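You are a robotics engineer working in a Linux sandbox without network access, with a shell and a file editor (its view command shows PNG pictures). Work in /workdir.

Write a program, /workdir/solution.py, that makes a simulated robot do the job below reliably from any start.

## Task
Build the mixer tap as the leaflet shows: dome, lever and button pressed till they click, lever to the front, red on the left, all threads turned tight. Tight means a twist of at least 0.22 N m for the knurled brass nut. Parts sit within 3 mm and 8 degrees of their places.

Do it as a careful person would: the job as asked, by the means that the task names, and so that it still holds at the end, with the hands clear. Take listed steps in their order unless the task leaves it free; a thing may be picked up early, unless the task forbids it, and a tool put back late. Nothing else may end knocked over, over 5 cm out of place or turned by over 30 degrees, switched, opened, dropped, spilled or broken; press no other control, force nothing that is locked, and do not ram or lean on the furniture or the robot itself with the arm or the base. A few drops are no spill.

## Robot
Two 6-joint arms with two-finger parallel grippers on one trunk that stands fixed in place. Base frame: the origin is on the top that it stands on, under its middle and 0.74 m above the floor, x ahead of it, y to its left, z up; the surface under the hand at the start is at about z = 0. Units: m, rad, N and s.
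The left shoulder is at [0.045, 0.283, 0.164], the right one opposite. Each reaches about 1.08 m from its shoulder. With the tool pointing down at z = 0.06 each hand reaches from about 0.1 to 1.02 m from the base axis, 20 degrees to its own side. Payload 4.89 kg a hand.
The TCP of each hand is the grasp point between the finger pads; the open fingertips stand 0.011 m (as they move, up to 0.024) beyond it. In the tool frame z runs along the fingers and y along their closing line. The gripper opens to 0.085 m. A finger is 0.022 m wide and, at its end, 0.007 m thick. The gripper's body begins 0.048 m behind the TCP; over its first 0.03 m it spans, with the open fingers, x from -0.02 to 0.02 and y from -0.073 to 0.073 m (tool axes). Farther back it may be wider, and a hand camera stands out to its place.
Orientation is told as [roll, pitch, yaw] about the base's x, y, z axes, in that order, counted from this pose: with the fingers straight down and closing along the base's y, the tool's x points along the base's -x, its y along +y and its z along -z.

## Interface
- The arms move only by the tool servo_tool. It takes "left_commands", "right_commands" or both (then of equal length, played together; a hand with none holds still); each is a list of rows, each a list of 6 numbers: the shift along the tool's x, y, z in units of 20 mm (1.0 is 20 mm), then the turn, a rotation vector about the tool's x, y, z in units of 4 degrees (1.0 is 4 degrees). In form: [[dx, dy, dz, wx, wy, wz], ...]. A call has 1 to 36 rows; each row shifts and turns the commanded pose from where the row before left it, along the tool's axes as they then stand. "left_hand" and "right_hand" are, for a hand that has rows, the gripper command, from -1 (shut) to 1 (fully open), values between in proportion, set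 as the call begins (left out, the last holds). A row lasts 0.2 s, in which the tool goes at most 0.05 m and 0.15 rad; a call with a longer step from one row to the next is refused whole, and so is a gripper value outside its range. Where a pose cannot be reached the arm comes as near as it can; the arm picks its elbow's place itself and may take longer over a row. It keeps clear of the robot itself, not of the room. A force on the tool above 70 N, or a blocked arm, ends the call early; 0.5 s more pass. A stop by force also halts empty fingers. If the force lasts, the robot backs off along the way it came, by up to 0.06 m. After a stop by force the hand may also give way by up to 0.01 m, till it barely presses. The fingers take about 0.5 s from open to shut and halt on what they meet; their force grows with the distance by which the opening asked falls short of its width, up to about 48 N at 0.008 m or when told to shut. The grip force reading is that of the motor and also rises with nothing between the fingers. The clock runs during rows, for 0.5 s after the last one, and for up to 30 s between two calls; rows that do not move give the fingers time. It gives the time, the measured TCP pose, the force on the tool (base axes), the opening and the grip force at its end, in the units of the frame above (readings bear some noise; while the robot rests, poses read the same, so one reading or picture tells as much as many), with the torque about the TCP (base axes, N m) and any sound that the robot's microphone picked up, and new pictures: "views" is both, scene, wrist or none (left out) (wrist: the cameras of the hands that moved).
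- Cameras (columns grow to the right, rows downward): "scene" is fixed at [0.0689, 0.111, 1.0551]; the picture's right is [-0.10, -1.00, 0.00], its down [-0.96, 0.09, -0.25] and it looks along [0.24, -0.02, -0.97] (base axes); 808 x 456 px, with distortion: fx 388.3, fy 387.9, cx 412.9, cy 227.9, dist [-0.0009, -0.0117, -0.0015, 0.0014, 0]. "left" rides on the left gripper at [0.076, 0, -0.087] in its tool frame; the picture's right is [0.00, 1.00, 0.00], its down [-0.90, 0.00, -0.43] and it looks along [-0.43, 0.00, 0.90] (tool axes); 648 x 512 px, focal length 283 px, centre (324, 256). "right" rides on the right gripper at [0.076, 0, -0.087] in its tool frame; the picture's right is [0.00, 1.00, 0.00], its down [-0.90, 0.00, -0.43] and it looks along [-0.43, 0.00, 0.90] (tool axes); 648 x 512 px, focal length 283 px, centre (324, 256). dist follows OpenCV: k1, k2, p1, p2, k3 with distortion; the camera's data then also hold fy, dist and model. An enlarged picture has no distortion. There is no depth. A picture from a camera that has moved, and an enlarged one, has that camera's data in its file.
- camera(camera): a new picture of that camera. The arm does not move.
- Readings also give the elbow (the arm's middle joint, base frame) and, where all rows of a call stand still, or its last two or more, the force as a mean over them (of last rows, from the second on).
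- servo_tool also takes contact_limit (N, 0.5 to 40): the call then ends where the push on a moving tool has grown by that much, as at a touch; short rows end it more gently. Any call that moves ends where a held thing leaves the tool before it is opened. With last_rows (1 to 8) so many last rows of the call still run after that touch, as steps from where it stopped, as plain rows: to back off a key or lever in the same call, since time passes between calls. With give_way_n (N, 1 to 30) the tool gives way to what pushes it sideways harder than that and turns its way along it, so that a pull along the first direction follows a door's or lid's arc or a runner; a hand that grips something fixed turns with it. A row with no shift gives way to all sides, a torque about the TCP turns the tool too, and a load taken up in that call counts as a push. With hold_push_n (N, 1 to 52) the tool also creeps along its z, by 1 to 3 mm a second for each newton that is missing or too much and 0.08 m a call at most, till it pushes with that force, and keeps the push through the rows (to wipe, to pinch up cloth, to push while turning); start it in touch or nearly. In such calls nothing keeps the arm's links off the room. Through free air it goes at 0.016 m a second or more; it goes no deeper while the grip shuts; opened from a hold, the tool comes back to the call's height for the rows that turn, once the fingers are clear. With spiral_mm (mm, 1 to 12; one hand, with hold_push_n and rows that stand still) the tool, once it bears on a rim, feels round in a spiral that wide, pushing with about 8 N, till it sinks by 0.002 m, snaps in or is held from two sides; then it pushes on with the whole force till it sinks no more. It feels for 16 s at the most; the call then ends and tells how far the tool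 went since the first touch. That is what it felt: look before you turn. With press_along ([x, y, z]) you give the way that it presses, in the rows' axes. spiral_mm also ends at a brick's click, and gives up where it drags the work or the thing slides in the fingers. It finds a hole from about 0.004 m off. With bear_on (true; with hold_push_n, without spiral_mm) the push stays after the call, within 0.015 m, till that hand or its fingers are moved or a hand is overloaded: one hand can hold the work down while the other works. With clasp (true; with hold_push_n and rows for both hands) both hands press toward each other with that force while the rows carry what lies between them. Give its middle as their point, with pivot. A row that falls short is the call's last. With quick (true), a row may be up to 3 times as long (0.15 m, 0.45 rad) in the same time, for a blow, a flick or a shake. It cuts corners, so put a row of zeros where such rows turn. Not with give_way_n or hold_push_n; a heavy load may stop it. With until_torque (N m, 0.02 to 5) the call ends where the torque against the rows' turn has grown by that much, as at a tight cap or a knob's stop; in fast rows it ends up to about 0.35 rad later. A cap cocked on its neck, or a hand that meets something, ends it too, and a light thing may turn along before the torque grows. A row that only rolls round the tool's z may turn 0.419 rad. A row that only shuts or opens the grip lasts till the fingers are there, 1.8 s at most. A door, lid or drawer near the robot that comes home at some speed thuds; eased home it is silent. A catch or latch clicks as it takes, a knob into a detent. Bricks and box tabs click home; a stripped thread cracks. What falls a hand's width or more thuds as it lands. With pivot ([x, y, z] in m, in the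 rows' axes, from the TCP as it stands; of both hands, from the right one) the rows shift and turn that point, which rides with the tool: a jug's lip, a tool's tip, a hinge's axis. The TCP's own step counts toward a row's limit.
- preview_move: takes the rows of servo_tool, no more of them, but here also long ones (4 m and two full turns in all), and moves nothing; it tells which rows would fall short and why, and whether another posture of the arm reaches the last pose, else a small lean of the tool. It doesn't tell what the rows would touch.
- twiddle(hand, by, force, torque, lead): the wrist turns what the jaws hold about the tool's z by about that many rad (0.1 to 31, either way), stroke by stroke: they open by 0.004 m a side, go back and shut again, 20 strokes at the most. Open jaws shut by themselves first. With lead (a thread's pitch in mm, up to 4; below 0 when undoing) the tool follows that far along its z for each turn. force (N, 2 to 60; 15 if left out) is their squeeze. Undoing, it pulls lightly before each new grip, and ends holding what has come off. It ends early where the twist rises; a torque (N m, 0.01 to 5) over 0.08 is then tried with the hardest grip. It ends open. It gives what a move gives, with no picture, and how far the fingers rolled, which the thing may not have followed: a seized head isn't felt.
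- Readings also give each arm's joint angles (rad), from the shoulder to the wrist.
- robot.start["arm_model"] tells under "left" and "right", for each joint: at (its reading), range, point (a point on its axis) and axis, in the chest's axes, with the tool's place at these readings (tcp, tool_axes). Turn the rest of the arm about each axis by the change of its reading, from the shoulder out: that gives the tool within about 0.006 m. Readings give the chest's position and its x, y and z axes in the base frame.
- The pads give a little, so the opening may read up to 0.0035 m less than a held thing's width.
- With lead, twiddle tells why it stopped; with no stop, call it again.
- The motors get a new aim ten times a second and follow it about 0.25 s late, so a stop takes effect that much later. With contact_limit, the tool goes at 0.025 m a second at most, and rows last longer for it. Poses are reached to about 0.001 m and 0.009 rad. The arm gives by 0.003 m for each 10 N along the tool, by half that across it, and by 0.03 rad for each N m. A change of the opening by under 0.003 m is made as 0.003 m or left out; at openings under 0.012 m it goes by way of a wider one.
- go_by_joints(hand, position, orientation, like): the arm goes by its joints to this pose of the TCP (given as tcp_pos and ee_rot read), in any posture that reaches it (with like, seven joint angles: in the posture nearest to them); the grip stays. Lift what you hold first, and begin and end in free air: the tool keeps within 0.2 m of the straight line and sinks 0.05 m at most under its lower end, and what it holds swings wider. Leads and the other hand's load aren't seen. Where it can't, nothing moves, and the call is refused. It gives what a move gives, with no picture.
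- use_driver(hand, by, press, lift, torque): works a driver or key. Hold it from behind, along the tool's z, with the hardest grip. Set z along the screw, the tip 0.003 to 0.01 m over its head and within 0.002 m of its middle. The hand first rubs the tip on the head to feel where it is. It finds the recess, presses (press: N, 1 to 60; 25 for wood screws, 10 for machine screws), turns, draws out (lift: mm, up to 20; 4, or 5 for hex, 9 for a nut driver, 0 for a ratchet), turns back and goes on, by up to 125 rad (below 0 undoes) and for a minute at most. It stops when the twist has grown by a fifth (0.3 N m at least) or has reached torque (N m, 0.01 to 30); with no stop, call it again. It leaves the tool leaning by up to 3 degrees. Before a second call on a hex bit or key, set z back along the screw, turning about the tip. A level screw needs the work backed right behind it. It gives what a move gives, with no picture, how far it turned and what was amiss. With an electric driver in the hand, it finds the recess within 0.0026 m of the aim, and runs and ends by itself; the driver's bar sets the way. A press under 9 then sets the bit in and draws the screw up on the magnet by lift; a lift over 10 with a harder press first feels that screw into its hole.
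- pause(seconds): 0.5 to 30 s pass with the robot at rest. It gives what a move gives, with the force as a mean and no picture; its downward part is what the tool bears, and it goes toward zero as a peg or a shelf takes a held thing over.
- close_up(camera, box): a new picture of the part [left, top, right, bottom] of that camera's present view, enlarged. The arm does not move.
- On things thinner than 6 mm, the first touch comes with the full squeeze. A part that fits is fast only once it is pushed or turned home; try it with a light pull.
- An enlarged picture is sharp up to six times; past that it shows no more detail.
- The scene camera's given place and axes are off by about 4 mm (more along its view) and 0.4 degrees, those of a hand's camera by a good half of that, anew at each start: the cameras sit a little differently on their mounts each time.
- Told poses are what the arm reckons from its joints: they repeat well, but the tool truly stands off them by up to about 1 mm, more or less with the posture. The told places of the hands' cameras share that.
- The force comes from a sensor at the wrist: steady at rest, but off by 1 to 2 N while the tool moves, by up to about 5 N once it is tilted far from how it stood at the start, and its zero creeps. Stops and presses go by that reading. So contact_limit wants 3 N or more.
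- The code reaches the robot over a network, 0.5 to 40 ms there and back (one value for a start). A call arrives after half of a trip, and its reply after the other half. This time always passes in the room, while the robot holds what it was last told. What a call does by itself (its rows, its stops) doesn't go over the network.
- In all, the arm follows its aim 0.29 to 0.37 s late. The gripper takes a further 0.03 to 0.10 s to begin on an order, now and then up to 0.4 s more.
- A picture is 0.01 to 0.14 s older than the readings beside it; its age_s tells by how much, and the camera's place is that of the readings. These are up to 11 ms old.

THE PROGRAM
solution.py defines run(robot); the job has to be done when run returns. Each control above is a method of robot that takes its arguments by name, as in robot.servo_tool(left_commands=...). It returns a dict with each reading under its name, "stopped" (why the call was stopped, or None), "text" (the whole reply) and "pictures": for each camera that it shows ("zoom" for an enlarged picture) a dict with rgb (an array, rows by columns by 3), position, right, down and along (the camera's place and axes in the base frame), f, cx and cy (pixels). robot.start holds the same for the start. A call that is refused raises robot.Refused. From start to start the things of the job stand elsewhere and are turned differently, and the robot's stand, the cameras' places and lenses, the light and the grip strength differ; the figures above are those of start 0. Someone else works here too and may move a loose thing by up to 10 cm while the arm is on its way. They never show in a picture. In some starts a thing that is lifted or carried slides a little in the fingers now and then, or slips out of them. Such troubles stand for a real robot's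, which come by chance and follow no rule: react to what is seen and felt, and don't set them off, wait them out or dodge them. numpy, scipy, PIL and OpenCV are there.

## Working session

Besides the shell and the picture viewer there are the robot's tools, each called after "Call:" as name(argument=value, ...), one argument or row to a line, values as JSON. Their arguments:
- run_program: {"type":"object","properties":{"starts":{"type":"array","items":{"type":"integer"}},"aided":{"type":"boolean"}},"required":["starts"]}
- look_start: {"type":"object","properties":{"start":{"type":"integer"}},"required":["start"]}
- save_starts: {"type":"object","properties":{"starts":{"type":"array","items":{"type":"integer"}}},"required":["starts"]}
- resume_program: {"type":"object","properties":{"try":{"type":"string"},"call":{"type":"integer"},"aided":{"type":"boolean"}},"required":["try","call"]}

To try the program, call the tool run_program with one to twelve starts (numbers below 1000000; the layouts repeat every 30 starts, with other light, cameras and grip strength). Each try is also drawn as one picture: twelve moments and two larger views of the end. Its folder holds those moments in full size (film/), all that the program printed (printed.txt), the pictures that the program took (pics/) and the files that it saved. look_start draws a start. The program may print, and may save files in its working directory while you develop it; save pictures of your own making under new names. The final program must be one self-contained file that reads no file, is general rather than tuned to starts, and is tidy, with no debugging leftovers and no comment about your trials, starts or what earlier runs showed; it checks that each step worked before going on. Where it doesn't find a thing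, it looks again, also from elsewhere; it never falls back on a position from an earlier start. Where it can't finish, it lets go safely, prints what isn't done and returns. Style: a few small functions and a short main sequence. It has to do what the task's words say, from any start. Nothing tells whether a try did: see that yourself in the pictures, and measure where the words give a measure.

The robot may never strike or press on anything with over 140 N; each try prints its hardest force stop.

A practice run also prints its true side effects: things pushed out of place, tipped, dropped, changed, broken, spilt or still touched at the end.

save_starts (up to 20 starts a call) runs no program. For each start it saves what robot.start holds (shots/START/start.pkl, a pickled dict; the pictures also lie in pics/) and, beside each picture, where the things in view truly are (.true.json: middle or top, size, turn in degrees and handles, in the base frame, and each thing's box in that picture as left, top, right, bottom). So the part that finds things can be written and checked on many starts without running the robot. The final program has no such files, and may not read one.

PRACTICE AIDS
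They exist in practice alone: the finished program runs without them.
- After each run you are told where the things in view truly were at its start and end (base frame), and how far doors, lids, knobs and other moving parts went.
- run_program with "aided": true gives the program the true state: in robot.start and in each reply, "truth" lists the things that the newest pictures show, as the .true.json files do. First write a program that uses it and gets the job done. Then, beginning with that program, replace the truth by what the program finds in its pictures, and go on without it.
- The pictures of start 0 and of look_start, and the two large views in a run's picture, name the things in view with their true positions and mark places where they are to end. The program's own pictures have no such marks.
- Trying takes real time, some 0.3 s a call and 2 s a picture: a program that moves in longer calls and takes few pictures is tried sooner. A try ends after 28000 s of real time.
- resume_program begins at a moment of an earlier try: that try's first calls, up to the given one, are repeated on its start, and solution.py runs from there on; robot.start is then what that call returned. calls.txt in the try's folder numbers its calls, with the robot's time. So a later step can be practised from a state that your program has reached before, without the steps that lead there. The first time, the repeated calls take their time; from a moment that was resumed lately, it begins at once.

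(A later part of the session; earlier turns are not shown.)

```bash
cd /workdir; cat src/g_*.py
```

```text
# ---------------------------------------------------------------- the job

def pointing(yaw, lean=0):
    return spin(Z, yaw) @ spin(Y, lean) @ DOWN


class Job:
    def __init__(self, robot):
        self.robot, self.arms = robot, (Arm(robot, 'left'), Arm(robot, 'right'))
        self.bench, self.random = Bench(board=shift(340), leaflet=shift(490)), np.random.default_rng(0)
        self.built, self.surveys, self.troubles = [], 0, 0
        self.efforts, self.fast = 0, False      # presses or turns spent on the newest part, and whether they took

    # ------------------------------------------------ getting about

    def other(self, arm):
        return self.arms[arm is self.arms[0]]

    def holder(self, part):
        return next((arm for arm in self.arms if arm.part is part), None)

    def space(self, arm, but=None):
        other = self.other(arm)
        load = [(other.part.shape, other.tool @ other.held)] if other.part not in (None, but) else []
        return Space(self.bench, but, [(hand_shape(other.opening), other.tool), *load])

    def route(self, arm, goal, width=None):
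        load = load_of(arm.part, arm.held) if arm.part else None
        return self.space(arm).route(arm, arm.aim, arm.joints, goal, max(width or 0, arm.opening), load)

    def travel(self, arm, *goals, width=None):
        """Goes to the first of the goals that there is a clear way to."""
        for goal in goals:
            route = self.route(arm, goal, width)
            if route and arm.can_follow(route[0]):
                return arm.go(route[0], width)
        raise Trouble(f'no clear way for the {arm.side} arm')

    def park(self, arm):
        goals = [shift(x, 330 * arm.sign, z) @ DOWN for x, z in ((450, 350), (400, 300), (500, 420))]
        if all(apart(arm.tool, goal) > 0.01 for goal in goals):
            self.travel(arm, *goals)

    # ------------------------------------------------ looking

    def find_bench(self):
        """Finds the board and the leaflet behind it."""
        for again, arm in enumerate(self.arms * 3):
            self.park(self.other(arm))
            self.travel(arm, shift(360 + 20 * again, 80 * arm.sign, 420) @ pointing(0, 8 - 3 * again), width=85)
            views = [arm.view(self.robot.camera(camera=arm.side)['pictures'][arm.side])]
            board, quality = best(fit(BOARD, shift(340), views, (130, 150, 0, 0, 12), effort=k) for k in (2, 3))
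            leaflet, seen = best(fit(LEAFLET, board @ shift(150), views, (45, 170, 0, 0, 12), effort=k) for k in (2, 3))
            if min(quality, seen) > SEEN:
                self.bench = Bench(board, leaflet)
                return
        raise Trouble('the board and the leaflet were not found')

    def calibrate(self, arm):
        """Finds how the camera sits on the hand, from several looks at the column's top; gives where that is."""
        top, cameras, seen = apply(self.bench.board, (0, 0, 0.129)), [], []
        self.park(self.other(arm))
        for yaw, lean, at in ((70, -25, (0, 0, 85)), (10, 0, (30, 0, 50)), (-30, 22, (30, 25, 100)),
                              (-90, -25, (0, -20, 85)), (-150, 0, (0, 0, 70))):
            self.travel(arm, *(pose(top) @ pointing(yaw * arm.sign, k * lean) @ inv(shift(*at)) for k in (1, 0.5, 0)),
                        width=85)
            view = arm.view(arm.picture(top[None], border=32))
            T, quality = fit(COLUMN, self.bench.board, [view], (7, 7, 5, 0.3, 0), effort=2)
            if quality > SEEN:
                cameras.append(view.camera)
                seen.append(apply(inv(view.camera) @ T, (0, 0, 0.129)))
        if len(seen) < 3:
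            raise Trouble(f'the {arm.side} camera does not show the column')

        def errors(x):
            misses = np.array([apply(inv(T @ pose(x[:3], turn(x[3:6]))), x[6:]) for T in cameras]) - seen
            return np.r_[np.ravel(misses / (0.25, 0.25, 0.5)), x[:3] / 2.5, x[3:6] / 4, (x[8] - 0.129) / 0.7] / MM

        x = least_squares(errors, np.r_[np.zeros(6), top], x_scale=MM, loss='soft_l1', f_scale=2).x
        arm.mount = arm.mount @ pose(x[:3], turn(x[3:6]))
        return x[6:] - (0, 0, 0.129)

    def set_up(self):
        self.find_bench()
        self.bench.board[:3, 3] = np.mean([self.calibrate(arm) for arm in self.arms], axis=0)
        self.bench.places = {part: self.bench.home(part) for part in PARTS}
        self.survey()

    def overview(self, arm):
        """An overhead view from this arm's side; each survey takes it from another place."""
        places = np.roll(((360, 110, 400, 0, 12), (420, 220, 380, -25, 15), (300, 60, 380, 15, 0)), -self.surveys, 0)
        self.park(self.other(arm))
        self.travel(arm, *(shift(x, y * arm.sign, z) @ pointing(yaw * arm.sign, lean) for x, y, z, yaw, lean in places),
                    width=85)
        whole = self.robot.camera(camera=arm.side)['pictures'][arm.side]
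        height, width = whole['rgb'].shape[:2]
        tiles = [arm.zoom(width * x, height * y, width * (x + 0.36), height * (y + 0.52))
                 for x in (0, 0.32, 0.64) for y in (0, 0.48)]
        return overhead([arm.view(picture) for picture in (whole, *tiles)])

    def survey(self, but=None):
        """Checks where the loose parts are and searches for those that have moved; gives the overhead views."""
        tops = [self.overview(arm) for arm in sorted(self.arms, key=lambda arm: abs(arm.tool[1, 3]))]
        bench, loose = self.bench, [part for part in PARTS if part not in (*self.built, but)]
        self.surveys += 1
        for part in [part for part in loose if part in bench.places]:
            if fit(part.shape, bench.places[part], tops, (2, 2, 1, 1, 2 * part.keyed), bench.things(part))[1] < SEEN:
                bench.forget(part)
        for part in [part for part in loose if part not in bench.places]:
            T, quality = search(part, bench, tops)[0]
            if quality > SEEN:
                bench.places[part] = T
        return tops

    def close_views(self, part, T):
        """Enlarged views, from two sides, of a place where the part may be."""
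        middle, radius = apply(T, part.shape.middle), part.shape.radius / MM
        for arm in sorted(self.arms, key=lambda arm: -arm.sign * middle[1]):
            views = []
            self.park(self.other(arm))
            for yaws in ((-100, -70, -130, -160), (20, 50, -10, 80)):
                goals = [pose(middle) @ pointing(yaw * arm.sign, lean) @ shift(z=-back - radius / 2)
                         for back in (100, 160) for lean in (-10, 15) for yaw in yaws]
                with contextlib.suppress(Trouble):
                    self.travel(arm, *(goal for goal in goals if awkwardness(arm, goal) < np.inf), width=85)
                    views.append(arm.view(arm.picture(middle[None], border=radius + 18)))
            if views:
                break
        return views

    def find(self, part):
        """Looks all over the bench for a lost part, then closely at each place where it may be."""
        bench, tops, found = self.bench, self.survey(but=part), []
        hunches = [bench.former[part], bench.home(part),
                   *(bench.board @ shift(z=z) for z in np.arange(part.seat + 4, part.entry + 4, 24))]
        for lead, _ in search(part, bench, tops, hunches):
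            views = self.close_views(part, lead)
            found.append(identify(part, lead, bench, views) if views else (lead, 0))
            if found[-1][1] > 1.2 * SEEN:
                break
        T, quality = best(found)
        if quality < 0.8 * SEEN:
            raise Trouble('it is not to be seen')
        bench.places[part] = T

    def views_of(self, arm, shape, T, border=8, tool=None):
        """Enlarged views of a thing at T: of its hub and, if it is long, of all of it."""
        hub = shape.cloud[shape.cloud[:, 0] > -0.03]
        return [arm.view(arm.picture(apply(T, points), border), tool)
                for points in ([hub] if len(hub) == len(shape.cloud) else [hub, shape.cloud])]

    def look(self, arm, part, T):
        """Measures a part that is about at T from where the hand is."""
        T, quality = fit_part(part, T, self.views_of(arm, part.shape, T), (5, 5, 3, 5, 5 * part.keyed),
                              self.space(arm, but=part).things, effort=2)
        if quality < SEEN:
            raise Trouble('it is not where it was')
        return T

    def look_in_hand(self, arm):
        """Measures how the part sits in the fingers."""
        views = self.views_of(arm, arm.part.shape, arm.tool @ arm.held, border=10, tool=np.eye(4))
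        held, quality = best(fit_part(arm.part, arm.held, views, spread, effort=effort) for spread, effort in (
            ((1.5, 0.7, 1.5, 2, 3 * arm.part.keyed), 1), ((6, 0.7, 6, 14, 12 * arm.part.keyed), 3)))
        if quality > 0.7 * SEEN:
            arm.held = held

    # ------------------------------------------------ picking up and putting back

    def pick_up(self, part):
        """Takes the part with the handiest grasp there is; after troubles, other grasps get their turn."""
        T, space, options = self.bench.places[part], Space(self.bench, but=part), []
        for variants in grasps(part):
            grasp = angle((T @ variants[0].tool)[:3, 2], -Z) < 50 and space.grasp_of(part, T, variants)
            for arm in self.arms if grasp else ():
                cost = awkwardness(arm, T @ grasp.tool) + grasp.cost + 10 * apart(arm.tool, T)
                cost += 100 * (not grasp.for_building) + self.random.uniform(0, 5 * self.troubles)
                options.append((cost, arm, grasp, variants))
        for cost, arm, grasp, variants in sorted(options, key=lambda option: option[0]):
            usable = cost < np.inf and (grasp.for_building or second_grasps(part, inv(grasp.tool), grasp.width))
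            if usable and self.approach(arm, part, T, grasp):
                self.take(arm, part, self.bench.forget(part), variants)
                return arm.withdraw(self.bench.lift(part, T))
        self.bench.forget(part)
        raise Trouble('no hand can get at it')

    def approach(self, arm, part, T, grasp):
        """Goes to a grasp's standoff, if the arm can also take the part and bring it to the tap; gives whether."""
        tool, held = T @ grasp.tool, inv(grasp.tool)
        space, lifted = Space(self.bench, but=part), shift(z=self.bench.lift(part, T)) @ tool
        onward = line(tool @ STANDOFF, tool) + line(tool, lifted)
        way, joints = self.route(arm, tool @ STANDOFF, grasp.opening) or (None, None)
        joints = space.reach(arm, onward, joints) if way else None
        if joints is not None and grasp.for_building:
            goal = shift(z=part.entry - part.seat + 25) @ seat_tools(arm, part, self.bench.board, held)[0]
            _, joints = space.route(arm, lifted, joints, goal, grasp.width, load_of(part, held)) or (None, None)
        if joints is not None and not self.holder(part):
            self.park(self.other(arm))
        if joints is not None and arm.can_follow(way + onward):
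            arm.go(way, grasp.opening)
            return True

    def take(self, arm, part, T, variants):
        """From the standoff: looks, moves in and shuts the fingers."""
        T = self.look(arm, part, T)
        grasp = self.space(arm, but=part).grasp_of(part, T, variants)
        if not grasp:
            raise Trouble('it lies differently than it seemed')
        tool = T @ grasp.tool
        arm.go(line(arm.aim, tool @ shift(z=-35)), grasp.opening)
        if not arm.feel(tool, limit=8) or apart(arm.tool, tool) < 1.5 * MM:
            arm.grip(0)
        if abs(arm.opening - grasp.width + 1) > 3.5:
            arm.grip(grasp.opening)
            arm.go(line(arm.aim, tool @ STANDOFF))
            raise Trouble('the fingers missed it')
        arm.part, arm.width, arm.held, arm.tries = part, grasp.width, inv(arm.tool) @ T, 0

    def put_back(self, arm):
        """Sets the held part down on its holder, or else where it was taken from."""
        tools = [T @ inv(arm.held) for T in (self.bench.home(arm.part), self.bench.former[arm.part])]
        self.park(self.other(arm))
        self.travel(arm, *(shift(z=40) @ tool for tool in tools if angle(tool[:3, 2], -Z) < 55))
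        arm.feel(shift(z=-41) @ arm.aim, limit=5)
        self.bench.places[arm.part] = arm.tool @ arm.held
        arm.let_go()
        arm.withdraw(40)

    # ------------------------------------------------ passing it from hand to hand

    def meetings(self, giver):
        """Poses of the giving hand, with the grasp for the other one, the handiest first."""
        taker, seconds, options = self.other(giver), second_grasps(giver.part, giver.held, giver.width), []
        for at, side, lean, roll in itertools.product(((0, 0, 260), (-60, 0, 330)), (0, 30, -30), (15, 45, 70, 90),
                                                      range(0, 360, 30)):
            tool = spin(Z, side) @ spin(X, -lean * giver.sign) @ pointing(roll)
            tool = pose(self.bench.board[:3, 3]) @ shift(*at) @ pose(-apply(tool, giver.held[:3, 3])) @ tool
            for grasp in seconds:
                cost = sum(awkwardness(arm, T) ** 2 / 60 + 30 * abs(T[0, 2]) + 150 * max(0, arm.sign * T[1, 2])
                           for arm, T in ((giver, tool), (taker, tool @ giver.held @ grasp.tool)))
                options.append((cost + grasp.cost + 100 * tool[2, 3], tool, grasp))
        return [option[1:] for option in sorted(options, key=lambda option: option[0])[:200]]

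    def hand_over(self, giver):
        """The other hand takes the part the right way round."""
        part, taker = giver.part, self.other(giver)
        self.park(taker)
        self.look_in_hand(giver)
        for tool, grasp in self.meetings(giver):
            route = self.route(giver, tool)
            if route and self.route(taker, tool @ giver.held @ grasp.tool @ STANDOFF) and giver.can_follow(route[0]):
                giver.go(route[0])
                if self.approach(taker, part, giver.tool @ giver.held, grasp):
                    self.take(taker, part, giver.tool @ giver.held, [grasp])
                    giver.let_go()
                    return giver.go(line(giver.aim, giver.aim @ STANDOFF))
        raise Trouble('the hands cannot meet')

    # ------------------------------------------------ putting it on

    def mate(self, part):
        """The shape and pose of what a part is aimed at."""
        mate = next((other for other in PARTS if other.name == part.mate), None)
        if not mate:
            return COLUMN, self.bench.board
        return mate.shape, self.bench.board @ shift(z=mate.seat) @ spin(Z, self.bench.yaw(mate))

    def bring_over(self, arm):
        """Carries the part to beside and above the tap, where the camera sees past it to the mate."""
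        def blindness(tool):
            return round(8 * hidden(apply(inv(tool), rim), arm.mount[:3, 3], blinds).mean())

        part, (shape, T) = arm.part, self.mate(arm.part)
        rim = apply(T, shape.points[shape.points[:, 2] > shape.points[:, 2].max() - 0.002])
        blinds = (part.shape, arm.held), (hand_shape(arm.opening), np.eye(4))
        self.park(self.other(arm))
        for seated in seat_tools(arm, part, self.bench.board, arm.held):
            tools = [shift(z=part.entry - part.seat + 45) @ seated @ shift(x, y)
                     for x, y in ((-25, 0), (-40, 0), (-25, 30), (-25, -30), (-55, 0), (-40, 45), (-40, -45))]
            for tool in sorted(tools, key=blindness):
                route = self.route(arm, tool)
                if route and arm.can_follow(route[0] + line(tool, seated)):
                    return arm.go(route[0])
        raise Trouble('the hand cannot bring it to the tap')

    def aim_at_tap(self, arm):
        """Looks at the held part and at its mate; gives the hand's pose with the part home."""
        part, (shape, T) = arm.part, self.mate(arm.part)
        self.look_in_hand(arm)
        others = [thing for thing in self.bench.things() if thing[0] is not shape]
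        T, quality = fit(shape, T, self.views_of(arm, shape, T), (4, 4, 1.5, 0.3, 3 * (shape is not COLUMN)),
                         [*others, (part.shape, arm.tool @ arm.held)], effort=2)
        if quality < 0.8 * SEEN:
            raise Trouble(f'the {part.mate} is not to be seen')
        axis = apply(T, (0, 0, shape.cloud[:, 2].max()))[:2]
        if shape is COLUMN:
            self.bench.board[:2, 3] = axis
        seat = pose((*axis, self.bench.board[2, 3]), turn(turn_of(T)[2] * Z)) @ shift(z=part.seat)
        if not part.keyed:
            seat = seat @ spin(Z, turn_of(inv(seat) @ arm.tool @ arm.held)[2] / DEG)
        return seat @ inv(arm.held)

    def put_on(self, arm):
        """Brings the part down on the tap as far as the fingers can take it, and lets go."""
        def height():
            return apply(inv(self.bench.board), (arm.tool @ arm.held)[:3, 3])[2] / MM

        def at(z):
            return shift(z=z - part.seat) @ seated

        self.bring_over(arm)
        part, seated, space = arm.part, self.aim_at_tap(arm), Space(self.bench)
        self.start_afresh()
        arm.go(line(arm.aim, at(part.entry + 25)) + line(at(part.entry + 25), at(part.entry + 4), step=15))
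        unloaded = arm.force
        if arm.feel(at(max(part.entry - 5, part.seat)), limit=7, step=1.5) and height() > part.entry - 2:
            arm.push(10, spiral_mm=3)
            if height() > part.entry - 2:
                arm.withdraw(25)
                raise Trouble('it does not go on')
            seated = shift(z=part.seat - height()) @ arm.aim
        lowest = next((z for z in np.arange(part.seat - 5, part.entry)
                       if not space.blocks(at(max(z, part.seat)), arm.width, 1)), part.entry)
        if lowest < height():
            arm.feel(at(lowest), limit=8 if part.name == 'nut' else 18, step=3)
        arm.ease_off(unloaded)
        self.bench.places[part] = arm.tool @ arm.held
        arm.let_go()
        arm.withdraw(max(30, part.entry - height() + 10))

    # ------------------------------------------------ making it fast

    def inspect(self, arm, part):
        """Looks at a part on the tap; gives how far (mm) it stands above its seat."""
        bench, at = self.bench, self.bench.board @ shift(z=max(part.seat + part.top[1] / 2, 95))
        self.travel(arm, *(at @ pointing(yaw * arm.sign, -15) @ shift(z=-105) for yaw in (-40, -80, 0)), width=70)
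        seat = bench.board @ shift(z=part.seat) @ spin(Z, bench.yaw(part))
        proud = max((bench.forget(part) - seat)[2, 3] / MM, 0)
        views = self.views_of(arm, part.shape, shift(z=proud / 2) @ seat, border=8 + proud / 2)
        T, quality = best(fit(part.shape, shift(z=z) @ seat, views, (1.5, 1.5, 1.2, 1.5, 4 * part.keyed), bench.things())
                          for z in np.arange(0, proud + 2, 2))
        if quality < SEEN:
            raise Trouble('it does not sit on the tap')
        bench.places[part] = T
        return (T - seat)[2, 3] / MM

    def upright_over(self, arm, part, height):
        """The pose of a hand pointing straight down with its TCP height (mm) over the part's foot."""
        return pose(self.bench.places[part][:3, 3]) @ shift(z=height) @ pointing(-40 * arm.sign)

    def press(self, arm, part):
        """Presses the part home with the fingertips, no harder than it takes."""
        def proud():
            return (arm.tool - self.bench.board)[2, 3] / MM - tip(arm.opening) - top - part.seat

        opening, top = part.top
        touching, clear = self.upright_over(arm, part, top + tip(opening)), max(30, 150 - part.seat - top)
        self.travel(arm, shift(z=clear) @ touching, width=opening)
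        arm.go(line(arm.aim, shift(z=5) @ touching))
        arm.feel(shift(z=-4) @ touching, limit=5, step=2)
        for newtons in (20, 35, 52):
            if not arm.clicked if part.clicks else newtons == 20 or proud() > 0.7:
                arm.push(newtons, rows=8)
        self.bench.places[part][2, 3] = self.bench.board[2, 3] + (part.seat + max(0, proud())) * MM
        arm.withdraw(clear)
        return not part.clicks

    def screw_tight(self, arm, part):
        """Turns the nut down till the twist says that it is tight; a second time, undoes it by a turn first."""
        grip = part.grips[0]
        tool = self.upright_over(arm, part, grip.frame[2, 3] / MM - grip.depth + 2 + tip(grip.width))
        self.travel(arm, shift(z=40) @ tool, width=grip.width + 12)
        arm.feel(tool, limit=8)
        if self.efforts > 1:
            arm.note(self.robot.twiddle(hand=arm.side, by=-6.3, force=60, lead=-1.5))
        for _ in range(4):
            stopped = arm.note(self.robot.twiddle(hand=arm.side, by=12, force=30, torque=0.4, lead=1.5))['stopped']
            if stopped:
                break
        arm.withdraw(45)
        return 'twist' in str(stopped)

    def start_afresh(self):
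        self.efforts, self.fast = 0, False
        for arm in self.arms:
            arm.clicked = False

    def secure(self, part):
        """Gives True if a part on the tap is home; else presses or screws it down, or takes it off again."""
        arm = min(self.arms, key=lambda arm: apart(arm.tool, self.bench.places[part]))
        self.park(self.other(arm))
        proud, clicked = self.inspect(arm, part), part.clicks and any(arm.clicked for arm in self.arms)
        askew = part.keyed and not clicked and abs(self.bench.yaw(part)) > 5
        if not askew and (proud < 3 if self.fast or clicked else proud < 1.8 and not part.clicks and part.name != 'nut'):
            return True
        if askew or self.efforts >= 2 and part.name != 'nut':
            return self.pick_up(part)
        self.efforts += 1
        self.fast = (self.screw_tight if part.name == 'nut' else self.press)(arm, part)

    # ------------------------------------------------ one part from wherever it is to its place

    def advance(self, part):
        """Does the next thing that the part needs; gives True once it is home."""
        arm, T = self.holder(part), self.bench.places.get(part)
        if arm:
            arm.tries += 1
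            from_above = angle(arm.held[:3, 2], -Z) < 45 and arm.width == part.grips[0].width
            return (self.put_back if arm.tries % 3 == 0 else self.put_on if from_above else self.hand_over)(arm)
        if T is None:
            return self.find(part)
        return self.secure(part) if self.bench.on_tap(part, T) else self.pick_up(part)

    def build(self, part):
        self.troubles = 0
        self.start_afresh()
        for _ in range(30):
            try:
                if self.advance(part):
                    return self.built.append(part)
            except (Trouble, self.robot.Refused) as trouble:
                print(f'{part.name}: {trouble}')
                self.troubles += 1
        raise Trouble(f'the {part.name} could not be fitted')

    def finish(self):
        """Sets down whatever a hand still holds and takes both hands clear."""
        for arm in sorted(self.arms, key=lambda arm: bool(arm.part)):
            try:
                if arm.part:
                    self.put_back(arm)
                self.park(arm)
            except (Trouble, self.robot.Refused) as trouble:
                print(f'The {arm.side} hand stays where it is: {trouble}')


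def run(robot):
    job = Job(robot)
    try:
        job.set_up()
        for part in PARTS:
            job.build(part)
        print('The tap is built.')
    except (Trouble, robot.Refused) as trouble:
        print(f'Stopped: {trouble}. Not done:', ', '.join(part.name for part in PARTS if part not in job.built))
    job.finish()
```

```bash
cd /workdir; cat dev/addon.py dev/x_drop.py dev/sim.py dev/sum.sh dev/resume.py dev/rs.py dev/off.py; cat /tmp/a.py
```

```text
# ======================= DEV ADD-ON (logging only) =======================
import pickle, time, functools, sys
np.set_printoptions(suppress=True, linewidth=200, precision=2)
LOG = open('log.txt', 'w'); REC = []; STATE = dict(t=0, calls=0, truth={}, pics=0)
def log(*a): print(f"[{STATE['t']:.0f}s c{STATE['calls']}]", *a, file=LOG, flush=True)
def sp(T): return f'{T[:3,3]*1e3} r{turn_of(T)/DEG}'
class Proxy:
    def __init__(s, r): s.r, s.start, s.Refused = r, r.start, r.Refused
    def __getattr__(s, n):
        f = getattr(s.r, n)
        def g(**kw):
            r = f(**kw); STATE['calls'] += 1; STATE['t'] = r.get('time_s', STATE['t'])
            for t in r.get('truth', []): STATE['truth'][t['name'] + (str(t['centre'][0]) if t['name'] == 'glide ring' else '')] = t
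            STATE['last'] = r.get('truth', STATE.get('last', []))
            if n == 'camera': STATE['wide'] = STATE.get('w1', []) + r.get('truth', []); STATE['w1'] = r.get('truth', [])
            for p in r.get('pictures', {}).values(): p['call'] = STATE['calls']
            ex = [l for l in r['text'].split('\n') if l and not l.startswith(('left_', 'right_', 'chest', 'time_s', 'left joints', 'right joints', 'head pan'))]
            if n in ('twiddle',) or (n == 'servo_tool' and (ex or 'contact_limit' in kw or 'hold_push_n' in kw)) or (n == 'preview_move' and 'every row' not in r['text']):
                side = kw.get('hand') or ('left' if 'left_commands' in kw else 'right')
                log('   ', n, {k: v for k, v in kw.items() if k in ('contact_limit', 'hold_push_n', 'spiral_mm')}, *([np.array(r[side + '_tcp_pos']) * 1e3, 'F', r[side + '_wrist_force'], 'w', round(r[side + '_opening'] * 1e3, 1)] if side + '_tcp_pos' in r else []), str(ex)[:170])
            return r
        return g
_View_init = View.__init__
def _vi(s, picture, camera, hand):
    _View_init(s, picture, camera, hand); s.call = picture.get('call')
View.__init__ = _vi
def _name(shape): return next((p.name for p in PARTS if p.shape is shape), None) or {id(BOARD): 'BOARD', id(COLUMN): 'COLUMN', id(LEAFLET): 'LEAFLET', id(HOLDERS): 'HOLDERS'}.get(id(shape), 'hand')
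_fit, _fit_part, _search, DEPTH = fit, fit_part, search, [0]
TRUE = {'base ring': 'tap base ring', 'spout': 'tap spout', 'cartridge': 'tap cartridge', 'nut': 'knurled brass nut', 'dome': 'tap dome', 'lever': 'tap lever', 'button': 'hot and cold button'}
def truth_of(name, near):
    c = [t for t in STATE.get('last', []) if t['name'] == TRUE.get(name, 'glide ring' if 'glide' in name else name)]
    if not c: return ''
    t = min(c, key=lambda t: np.linalg.norm(np.array(t['centre']) - near))
    return f"TRUE {np.array(t['centre'])*1e3} yaw {t['yaw']+90:.0f} tilt {t['tilt']}"
def _wrap(f, kind):
    def g(what, guess, views, spread, others=(), effort=1):
        DEPTH[0] += 1
        try: T, q = f(what, guess, views, spread, others, effort)
        finally: DEPTH[0] -= 1
        if DEPTH[0] == 0:
            shape = getattr(what, 'shape', what); name = _name(shape); mid = apply(T, (shape.cloud.min(0) + shape.cloud.max(0)) / 2)
            inhand = np.allclose(views[0].hand[0][1], np.eye(4))
            D = inv(guess) @ T
            log(f'  fit {name} q={q:.2f}', 'INHAND' if inhand else '', f'd={(T-guess)[:3,3]*1e3} dr={turn_of(D)/DEG}', f'at {T[:3,3]*1e3}' if inhand or name.isupper() else f'mid {mid*1e3} yaw {np.degrees(np.arctan2(T[1,0],T[0,0])):.1f} tilt {angle(T[:3,2],Z):.1f} {truth_of(name, mid)}', 'pics', [v.call for v in views])
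            REC.append(dict(name=name, kind=kind, guess=guess, spread=spread, effort=effort, T=T, q=q, others=[(_name(s), U) for s, U in others], views=[dict(call=v.call, camera=v.camera, f=v.f, centre=v.centre, tool=v.hand[0][1], opening=getattr(v.hand[0][0], 'opening', 85)) for v in views], truth=STATE.get('last')))
        return T, q
    return g
fit, fit_part = _wrap(_fit, 'fit'), _wrap(_fit_part, 'fit_part')
def vrec(v): return dict(call=v.call, camera=v.camera, f=v.f, centre=v.centre, tool=v.hand[0][1], opening=getattr(v.hand[0][0], 'opening', 85))
def brec(bench): return dict(board=bench.board.copy(), leaflet=bench.leaflet, places={p.name: U.copy() for p, U in bench.places.items()})
def midof(part, T): return apply(T, (part.shape.cloud.min(0) + part.shape.cloud.max(0)) / 2)
def desc(part, T): return f'mid {np.round(midof(part, T)*1e3,1)} yaw {np.degrees(np.arctan2(T[1,0],T[0,0])):.0f} tilt {angle(T[:3,2],Z):.0f}'
def wide_truth(part): return [t for t in STATE.get('wide', []) if t['name'] == TRUE.get(part.name, 'glide ring')]
def search(part, bench, views, hunches=()):
    DEPTH[0] += 1; t = time.process_time()
    try: leads = _search(part, bench, views, hunches)
    finally: DEPTH[0] -= 1
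    tr = wide_truth(part)
    miss = lambda T: min([np.linalg.norm(midof(part, T) - t['centre']) * 1e3 for t in tr] or [999])
    log(f'  search {part.name}', desc(part, leads[0][0]), ' '.join(f'{q:.2f}/{miss(T):.0f}' for T, q in leads[:7]), 'TRUE', *sorted({f"{np.array(t['centre'])*1e3} yaw {t['yaw']+90:.0f} tilt {t['tilt']}" for t in tr}), f'{time.process_time()-t:.0f}s')
    REC.append(dict(name=part.name, kind='search', leads=leads, hunches=list(hunches), views=[v.call for v in views], truth=tr, **brec(bench)))
    return leads
_identify = identify
def identify(part, lead, bench, views):
    DEPTH[0] += 1; t = time.process_time()
    try: T, q = _identify(part, lead, bench, views)
    finally: DEPTH[0] -= 1
    log(f'  identify {part.name} q={q:.2f}', desc(part, T), truth_of(part.name, midof(part, T)), [v.call for v in views], f'{time.process_time()-t:.0f}s')
    REC.append(dict(name=part.name, kind='identify', lead=lead, T=T, q=q, views=[vrec(v) for v in views], truth=wide_truth(part), **brec(bench)))
    return T, q
_overhead = overhead
def overhead(views):
    v = _overhead(views); v.call = f'top{views[0].call}'
    cv2.imwrite(v.call + '.png', v.rgb[..., ::-1]); REC.append(dict(kind='top', call=v.call, camera=v.camera, f=v.f, centre=v.centre, tool=v.hand[0][1]))
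    return v
_hand_shape = hand_shape
def hand_shape(width, boxes=slice(None)):
    s = _hand_shape(width, boxes); s.opening = width; return s
def _step(name):
    f = getattr(Job, name)
    def g(self, *a, **k):
        log(name, *[getattr(x, 'name', None) or getattr(x, 'side', None) or (f'grasp {sp(x.tool @ DOWN)} open {x.opening} b={x.for_building}' if isinstance(x, Grasp) else '') for x in a])
        try: r = f(self, *a, **k)
        except Trouble as e: log('  TROUBLE in', name, e); raise
        if name == 'calibrate': log('  ->', r * 1e3, 'mount', a[0].mount[:3, 3] * 1e3)
        if name == 'take': log('  -> held', sp(a[0].held @ DOWN), 'w', round(a[0].opening, 1), 'lean', round(angle(a[0].tool[:3, 2], -Z)))
        if name == 'inspect': log('  -> proud', round(r, 2))
        return r
    setattr(Job, name, g)
for _n in ('find_bench', 'calibrate', 'survey', 'pick_up', 'take', 'hand_over', 'put_on', 'put_back', 'find', 'inspect', 'press', 'screw_tight', 'finish'): _step(_n)
_run = run
def run(robot):
    try: (globals().get('dev_run') or _run)(Proxy(robot))
    finally:
        log('cpu', round(time.process_time())); pickle.dump(REC, open('rec.pkl', 'wb'))
_survey = Job.survey
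LIMIT = [8]
def _limited(self, *a, **k):
    if self.surveys >= LIMIT[0]: raise SystemError('DEV survey limit')
    return _survey(self, *a, **k)
Job.survey = _limited
SNAPS = {}
def snapshot(job):
    enc = lambda v: ('P', v.name) if isinstance(v, Part) else {enc(k): enc(x) for k, x in v.items()} if isinstance(v, dict) else type(v)(enc(x) for x in v) if isinstance(v, (list, set)) else v
    plain = lambda o, skip: enc({k: v for k, v in vars(o).items() if k not in skip})
    st = {k: v for k, v in job.robot.start.items() if k not in ('pictures', 'truth')}
    st['pictures'] = {s: {k: (v.shape if k == 'rgb' else v) for k, v in job.robot.start['pictures'][s].items()} for s in ('left', 'right')}
    SNAPS[STATE['calls']] = pickle.dumps(dict(start=st, job=plain(job, ('robot', 'arms', 'bench')), bench=plain(job.bench, ()), arms=[plain(a, ('robot', 'lens')) for a in job.arms]))
    pickle.dump(SNAPS, open('snaps.pkl', 'wb'))
def restore(robot, blob, call):
    S = pickle.loads(blob); names = {p.name: p for p in PARTS}
    dec = lambda v: names[v[1]] if isinstance(v, tuple) and len(v) == 2 and isinstance(v[0], str) and v[0] == 'P' else {dec(k): dec(x) for k, x in v.items()} if isinstance(v, dict) else type(v)(dec(x) for x in v) if isinstance(v, (list, set)) else v
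    for p in S['start']['pictures'].values(): p['rgb'] = np.zeros(p['rgb'], np.uint8)
    robot.start = S['start']; STATE['calls'] = call
    job = Job(robot); vars(job).update(dec(S['job'])); vars(job.bench).update(dec(S['bench']))
    for a, s in zip(job.arms, S['arms']): vars(a).update(dec(s))
    return job
for _n in ('advance', 'finish'):
    def _mk(f):
        def g(self, *a):
            snapshot(self); return f(self, *a)
        return g
    setattr(Job, _n, _mk(getattr(Job, _n)))
# ---- DEV: drops parts on the way
LIMIT[0] = 16
DROP = dict(rng=None, done=set(), p=0.75)
_go = Arm.go
def _dropping(self, poses, width=None):
    caller = sys._getframe(1).f_code.co_name
    if DROP['rng'] is None: DROP['rng'] = np.random.default_rng(int(self.robot.start['pictures']['left']['rgb'].sum()))
    rng = DROP['rng']
    if self.part and self.part not in DROP['done'] and caller == 'bring_over':
        DROP['done'].add(self.part)
        if rng.random() < DROP['p']:
            i = int(rng.integers(1, len(poses)))
            self.follow(poses[:i]); self.follow(poses[i:i + 2], self.width + 14)
            log('DROP', self.part.name, 'at', self.tool[:3, 3] * 1e3); self.part = None
            raise Trouble('it slipped out of the fingers')
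    return _go(self, poses, width)
Arm.go = _dropping
_find = Job.find
def _checked(self, part):
    try: _find(self, part)
    except Trouble: pass
    T = self.bench.places.get(part)
    others = [midof(p, U) for p, U in self.bench.places.items() if p is not part and 'glide' in p.name]
    tr = [t for t in wide_truth(part) if all(np.linalg.norm(o - t['centre']) > 0.008 for o in others)]
    if not tr:
        log('FIND', part.name, 'no truth in view', T is not None)
    elif T is not None and np.linalg.norm(midof(part, T) - tr[-1]['centre']) < 0.008:
        return log('FIND ok', part.name, desc(part, T), 'true tilt', tr[-1]['tilt'])
    else:
        log('FIND FAILED', part.name, tr[-1]); self.bench.places.pop(part, None)
        lead = pose(tr[-1]['centre']) @ pose(-part.shape.middle); views = self.close_views(part, lead)
        if views: self.bench.places[part] = identify(part, lead, self.bench, views)[0]
    if part not in self.bench.places: raise Trouble('it is not to be seen')
Job.find = _checked
# kinematic dry run of the planning (no vision, no contacts)
import pickle,sys,time,glob,json,os
for f in sorted(glob.glob('/workdir/src/*.py')): exec(open(f).read())
np.set_printoptions(suppress=True,linewidth=200,precision=2)
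BYNAME={p.name:p for p in PARTS}
STAT=dict(out=0,events=[])
class Fake:
    class Refused(Exception): pass
    def __init__(s,n): s.start=pickle.load(open(f'/workdir/shots/{n}/start.pkl','rb'))
    def preview_move(self,**k): return dict(text='every row is in reach')
    def twiddle(self,**k): return dict(stopped='twist')
def _follow(self,poses,width=None,**o):
    r=self.track(poses,self.joints)
    if r is None: STAT['events'].append('UNREACH'); raise Trouble('unreachable')
    self.joints=r[0]; STAT['out']=max(STAT['out'],r[1][:,1].max()); self.aim=self.tool=poses[-1]
    if width is not None: self.opening=width if width else (STAT.get('w',0)-1 if STAT.get('taking') else 0)
Arm.follow=_follow
_note=Arm.note
Arm.note=lambda s,r: _note(s,r) if 'text' in r else r
_g=Space.grasp_of
def _go(s,*a):
    g=_g(s,*a)
    if g: STAT['w']=g.width; STAT['g']=g
    return g
Space.grasp_of=_go
_t=Job.take
def _take(s,arm,part,T,v):
    STAT['taking']=True
    try: _t(s,arm,part,T,v)
    finally: STAT['taking']=False
    g=STAT['g']; STAT['events'].append(f"{arm.side[0]}:w{g.width:.0f},c{g.cost:.0f},l{angle(arm.tool[:3,2],-Z):.0f}")
Job.take=_take
Job.look=lambda s,arm,part,T:T
Job.look_in_hand=lambda s,arm:None
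def _aim(s,arm):
    part=arm.part; seat=s.bench.board@shift(z=part.seat)
    if not part.keyed: seat=seat@spin(Z,turn_of(inv(seat)@arm.tool@arm.held)[2]/DEG)
    return seat@inv(arm.held)
Job.aim_at_tap=_aim
def _inspect(s,arm,part):
    at=s.bench.board@shift(z=max(part.seat+part.top[1]/2,95))
    s.travel(arm,*(at@pointing(yaw*arm.sign,-15)@shift(z=-105) for yaw in(-40,-80,0)),width=70)
    s.bench.places[part]=s.bench.board@shift(z=part.seat)
    if s.efforts: arm.clicked=True
    return 0 if s.efforts else 5
Job.inspect=_inspect
class Lost(Exception): pass
def _find(s,part): raise Lost()
Job.find=_find
def truth(n):
    T={}
    for f in glob.glob(f'/workdir/shots/{n}/pics/*.true.json'):
        t=json.load(open(f)); t=t if isinstance(t,list) else t['things']
        for x in t: T[x['name']]=x
    return T
def job_of(n):
    T=truth(n); job=Job(Fake(n))
    if 'tap kit board' in T: c=np.array(T['tap kit board']['centre'][:2])+(0.045,0)
    else: c=np.array(T['tap dome']['centre'][:2])-(0.06,-0.15)
    lf=T['tap leaflet']
    job.bench=b=Bench(pose((*c,0)),pose((*lf['centre'][:2],0))@spin(Z,lf['yaw']+90)@shift(-70))
    b.places={p:b.home(p) for p in PARTS}
    for name,p in(('tap cartridge',BYNAME['cartridge']),('tap spout',BYNAME['spout'])):
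        if name not in T: continue
        t=T[name]; A=spin(Z,t['yaw']+90)@spin(X,90 if t['tilt']>45 else 0)
        m=(p.shape.cloud.min(0)+p.shape.cloud.max(0))/2; U=pose(t['centre'])@A@pose(-m)
        if apart(U,b.places[p])>0.01: b.places[p]=b.laid_down(p,U)
    b.former=dict(b.places)
    return job
_p=Job.put_on
def _put(s,arm):
    part=arm.part; _p(s,arm); z=(s.bench.places[part]-s.bench.board)[2,3]/MM-part.seat
    if z>0.5: STAT['events'].append(f'+{z:.0f}')
    s.bench.places[part]=s.bench.board@shift(z=part.seat)
Job.put_on=_put
#!/bin/bash
# brief log: troubles, contacts
for d in "$@"; do echo "== $d"; grep -v "pics \['top\|fit COLUMN\|fit BOARD\|fit LEAFLET\|INHAND\|calibrate\|mount" /workdir/runs/$d/log.txt | sed -e "s/stopped in row \([0-9]*\) ([a-z]* hand): the force on the tool changed.*/TOUCH\1/; s/servo_tool //; s/'contact_limit'/lim/; s/'hold_push_n'/push/; s/'spiral_mm'/sp/; s/the [a-z]* tool went since the first touch//; s/stopped in row [0-9]* ([a-z]* hand)://; s/  */ /g" | cut -c1-170; done
# resume.py RUN CALL [extra.py]: builds solution.py that goes on from the snapshot at (or before) CALL; extra may define dev_go(job)
import pickle,sys,base64,zlib,subprocess
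S=pickle.load(open(f'/workdir/runs/{sys.argv[1]}/snaps.pkl','rb')); c=max(k for k in S if k<=int(sys.argv[2]))
open('/tmp/res.py','w').write(f'''
import base64, zlib
def dev_run(robot):
    job = restore(robot, zlib.decompress(base64.b64decode({base64.b64encode(zlib.compress(S[c]))!r})), {c})
    if 'dev_go' in globals(): return dev_go(job)
    Job.set_up = lambda self: None
    globals()['Job'] = lambda robot: job
    _build = type(job).build
    type(job).build = lambda self, part: None if part in self.built else _build(self, part)
    _run(robot)
''')
subprocess.run(['/workdir/dev/mk.sh',*sys.argv[3:],'/tmp/res.py']); print('resume at call',c)
# helpers to replay recorded searches / fits
exec(open('/workdir/dev/eng.py').read())
import os
BYNAME={p.name:p for p in PARTS}
SH={**{p.name:p.shape for p in PARTS},'BOARD':BOARD,'COLUMN':COLUMN,'LEAFLET':LEAFLET,'HOLDERS':HOLDERS}
TRUE = {'base ring': 'tap base ring', 'spout': 'tap spout', 'cartridge': 'tap cartridge', 'nut': 'knurled brass nut', 'dome': 'tap dome', 'lever': 'tap lever', 'button': 'hot and cold button'}
def load(run): return pickle.load(open(f'/workdir/runs/{run}/rec.pkl','rb'))
def topview(run,R,call):
    r=next(r for r in R if r['kind']=='top' and r['call']==call)
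    rgb=cv2.imread(f'/workdir/runs/{run}/{call}.png')[...,::-1].copy()
    return View(dict(rgb=rgb,f=r['f'],cx=r['centre'][0]+.5,cy=r['centre'][1]+.5),r['camera'],[(hand_shape(85,slice(9)),r['tool'])])
def bench_of(r):
    b=Bench(r['board'],r['leaflet']); b.places={BYNAME[k]:v for k,v in r['places'].items()}; return b
def mid(shape,T): return apply(T,(shape.cloud.min(0)+shape.cloud.max(0))/2)
def picfile(run,call):
    import re
    fs=sorted(glob.glob(f'/workdir/runs/{run}/pics/*_zoom.png')+glob.glob(f'/workdir/runs/{run}/pics/*_left.png')+glob.glob(f'/workdir/runs/{run}/pics/*_right.png'),key=lambda f:int(os.path.basename(f).split('_')[0]))
    fs=[f for f in fs if not os.path.basename(f).startswith('000')]
    calls=[int(l.split()[0]) for l in open(f'/workdir/runs/{run}/calls.txt') if l.split()[-1] in('close_up','camera')]
    return fs[calls.index(call)]
def recview(run,R,v):
    if isinstance(v['call'],str): return topview(run,R,v['call'])
    rgb=cv2.imread(picfile(run,v['call']))[...,::-1].copy()
    w=View(dict(rgb=rgb,f=v['f'],cx=v['centre'][0]+.5,cy=v['centre'][1]+.5),v['camera'],[(hand_shape(v['opening'],slice(9)),v['tool'])]); w.call=v['call']; return w
def recfit(run,R,call,k=-1):
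    r=[r for r in R if r['kind'] in('fit','fit_part') and any(v['call']==call for v in r['views'])][k]
    return r,[recview(run,R,v) for v in r['views']],[(SH[n],U) for n,U in r['others'] if n in SH]
def showfits(run,calls,out='/tmp/m.png',cols=3,h=420):
    R=load(run); ims=[]
    for c in calls:
        r,vs,o=recfit(run,R,c); v=next(v for v in vs if v.call==c)
        ims.append(label(draw(v,[(SH[r['name']],r['T'])],o),f"{c} {r['name']} {r['q']:.2f}"))
    mont(ims,out,cols,h)
# offline: the whole program with a fake robot that moves perfectly and sees nothing
import pickle,sys,time,glob,json,os
for f in sorted(glob.glob('/workdir/src/*.py')): exec(open(f).read())
np.set_printoptions(suppress=True,linewidth=200,precision=2)
BYNAME={p.name:p for p in PARTS}
class Fake:
    class Refused(Exception): pass
    def preview_move(self,**k): return dict(text='every row is in reach')
STATE={}
src=open('/workdir/dev/addon.py').read(); exec(src[src.index('def restore'):src.index("for _n in ('advance'")])
def job_at(run,call):
    S=pickle.load(open(f'/workdir/runs/{run}/snaps.pkl','rb')); c=max(k for k in S if k<=call); return restore(Fake(),S[c],c)
def first_snap(run,call):
    return job_at(run,call)
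exec(open('/workdir/dev/sim.py').read())
for n in map(int,sys.argv[1:]):
    t=time.time(); job=job_of(n); STAT.update(out=0,events=[])
    try:
        for arm in job.arms:
            job.park(job.other(arm)); top=apply(job.bench.board,(0,0,.129))
            for yaw, lean, at in ((70, -25, (0, 0, 85)), (10, 0, (30, 0, 50)), (-30, 22, (30, 25, 100)),(-90, -25, (0, -20, 85)), (-150, 0, (0, 0, 70))):
                job.travel(arm, pose(top) @ pointing(yaw * arm.sign, lean) @ inv(shift(*at)),width=85)
        for arm in job.arms[::-1]:
            job.park(job.other(arm)); job.travel(arm,shift(360,110*arm.sign,400)@pointing(0,12))
        for p in PARTS: job.build(p)
        job.finish(); r='ok'
    except (Lost,Trouble) as e: r=f'FAIL {len(job.built)} {e}'
    print(n,r,f"out {STAT['out']-job.bench.board[1,3]:.3f}",' '.join(STAT['events']),f'{time.time()-t:.0f}s',flush=True)
```

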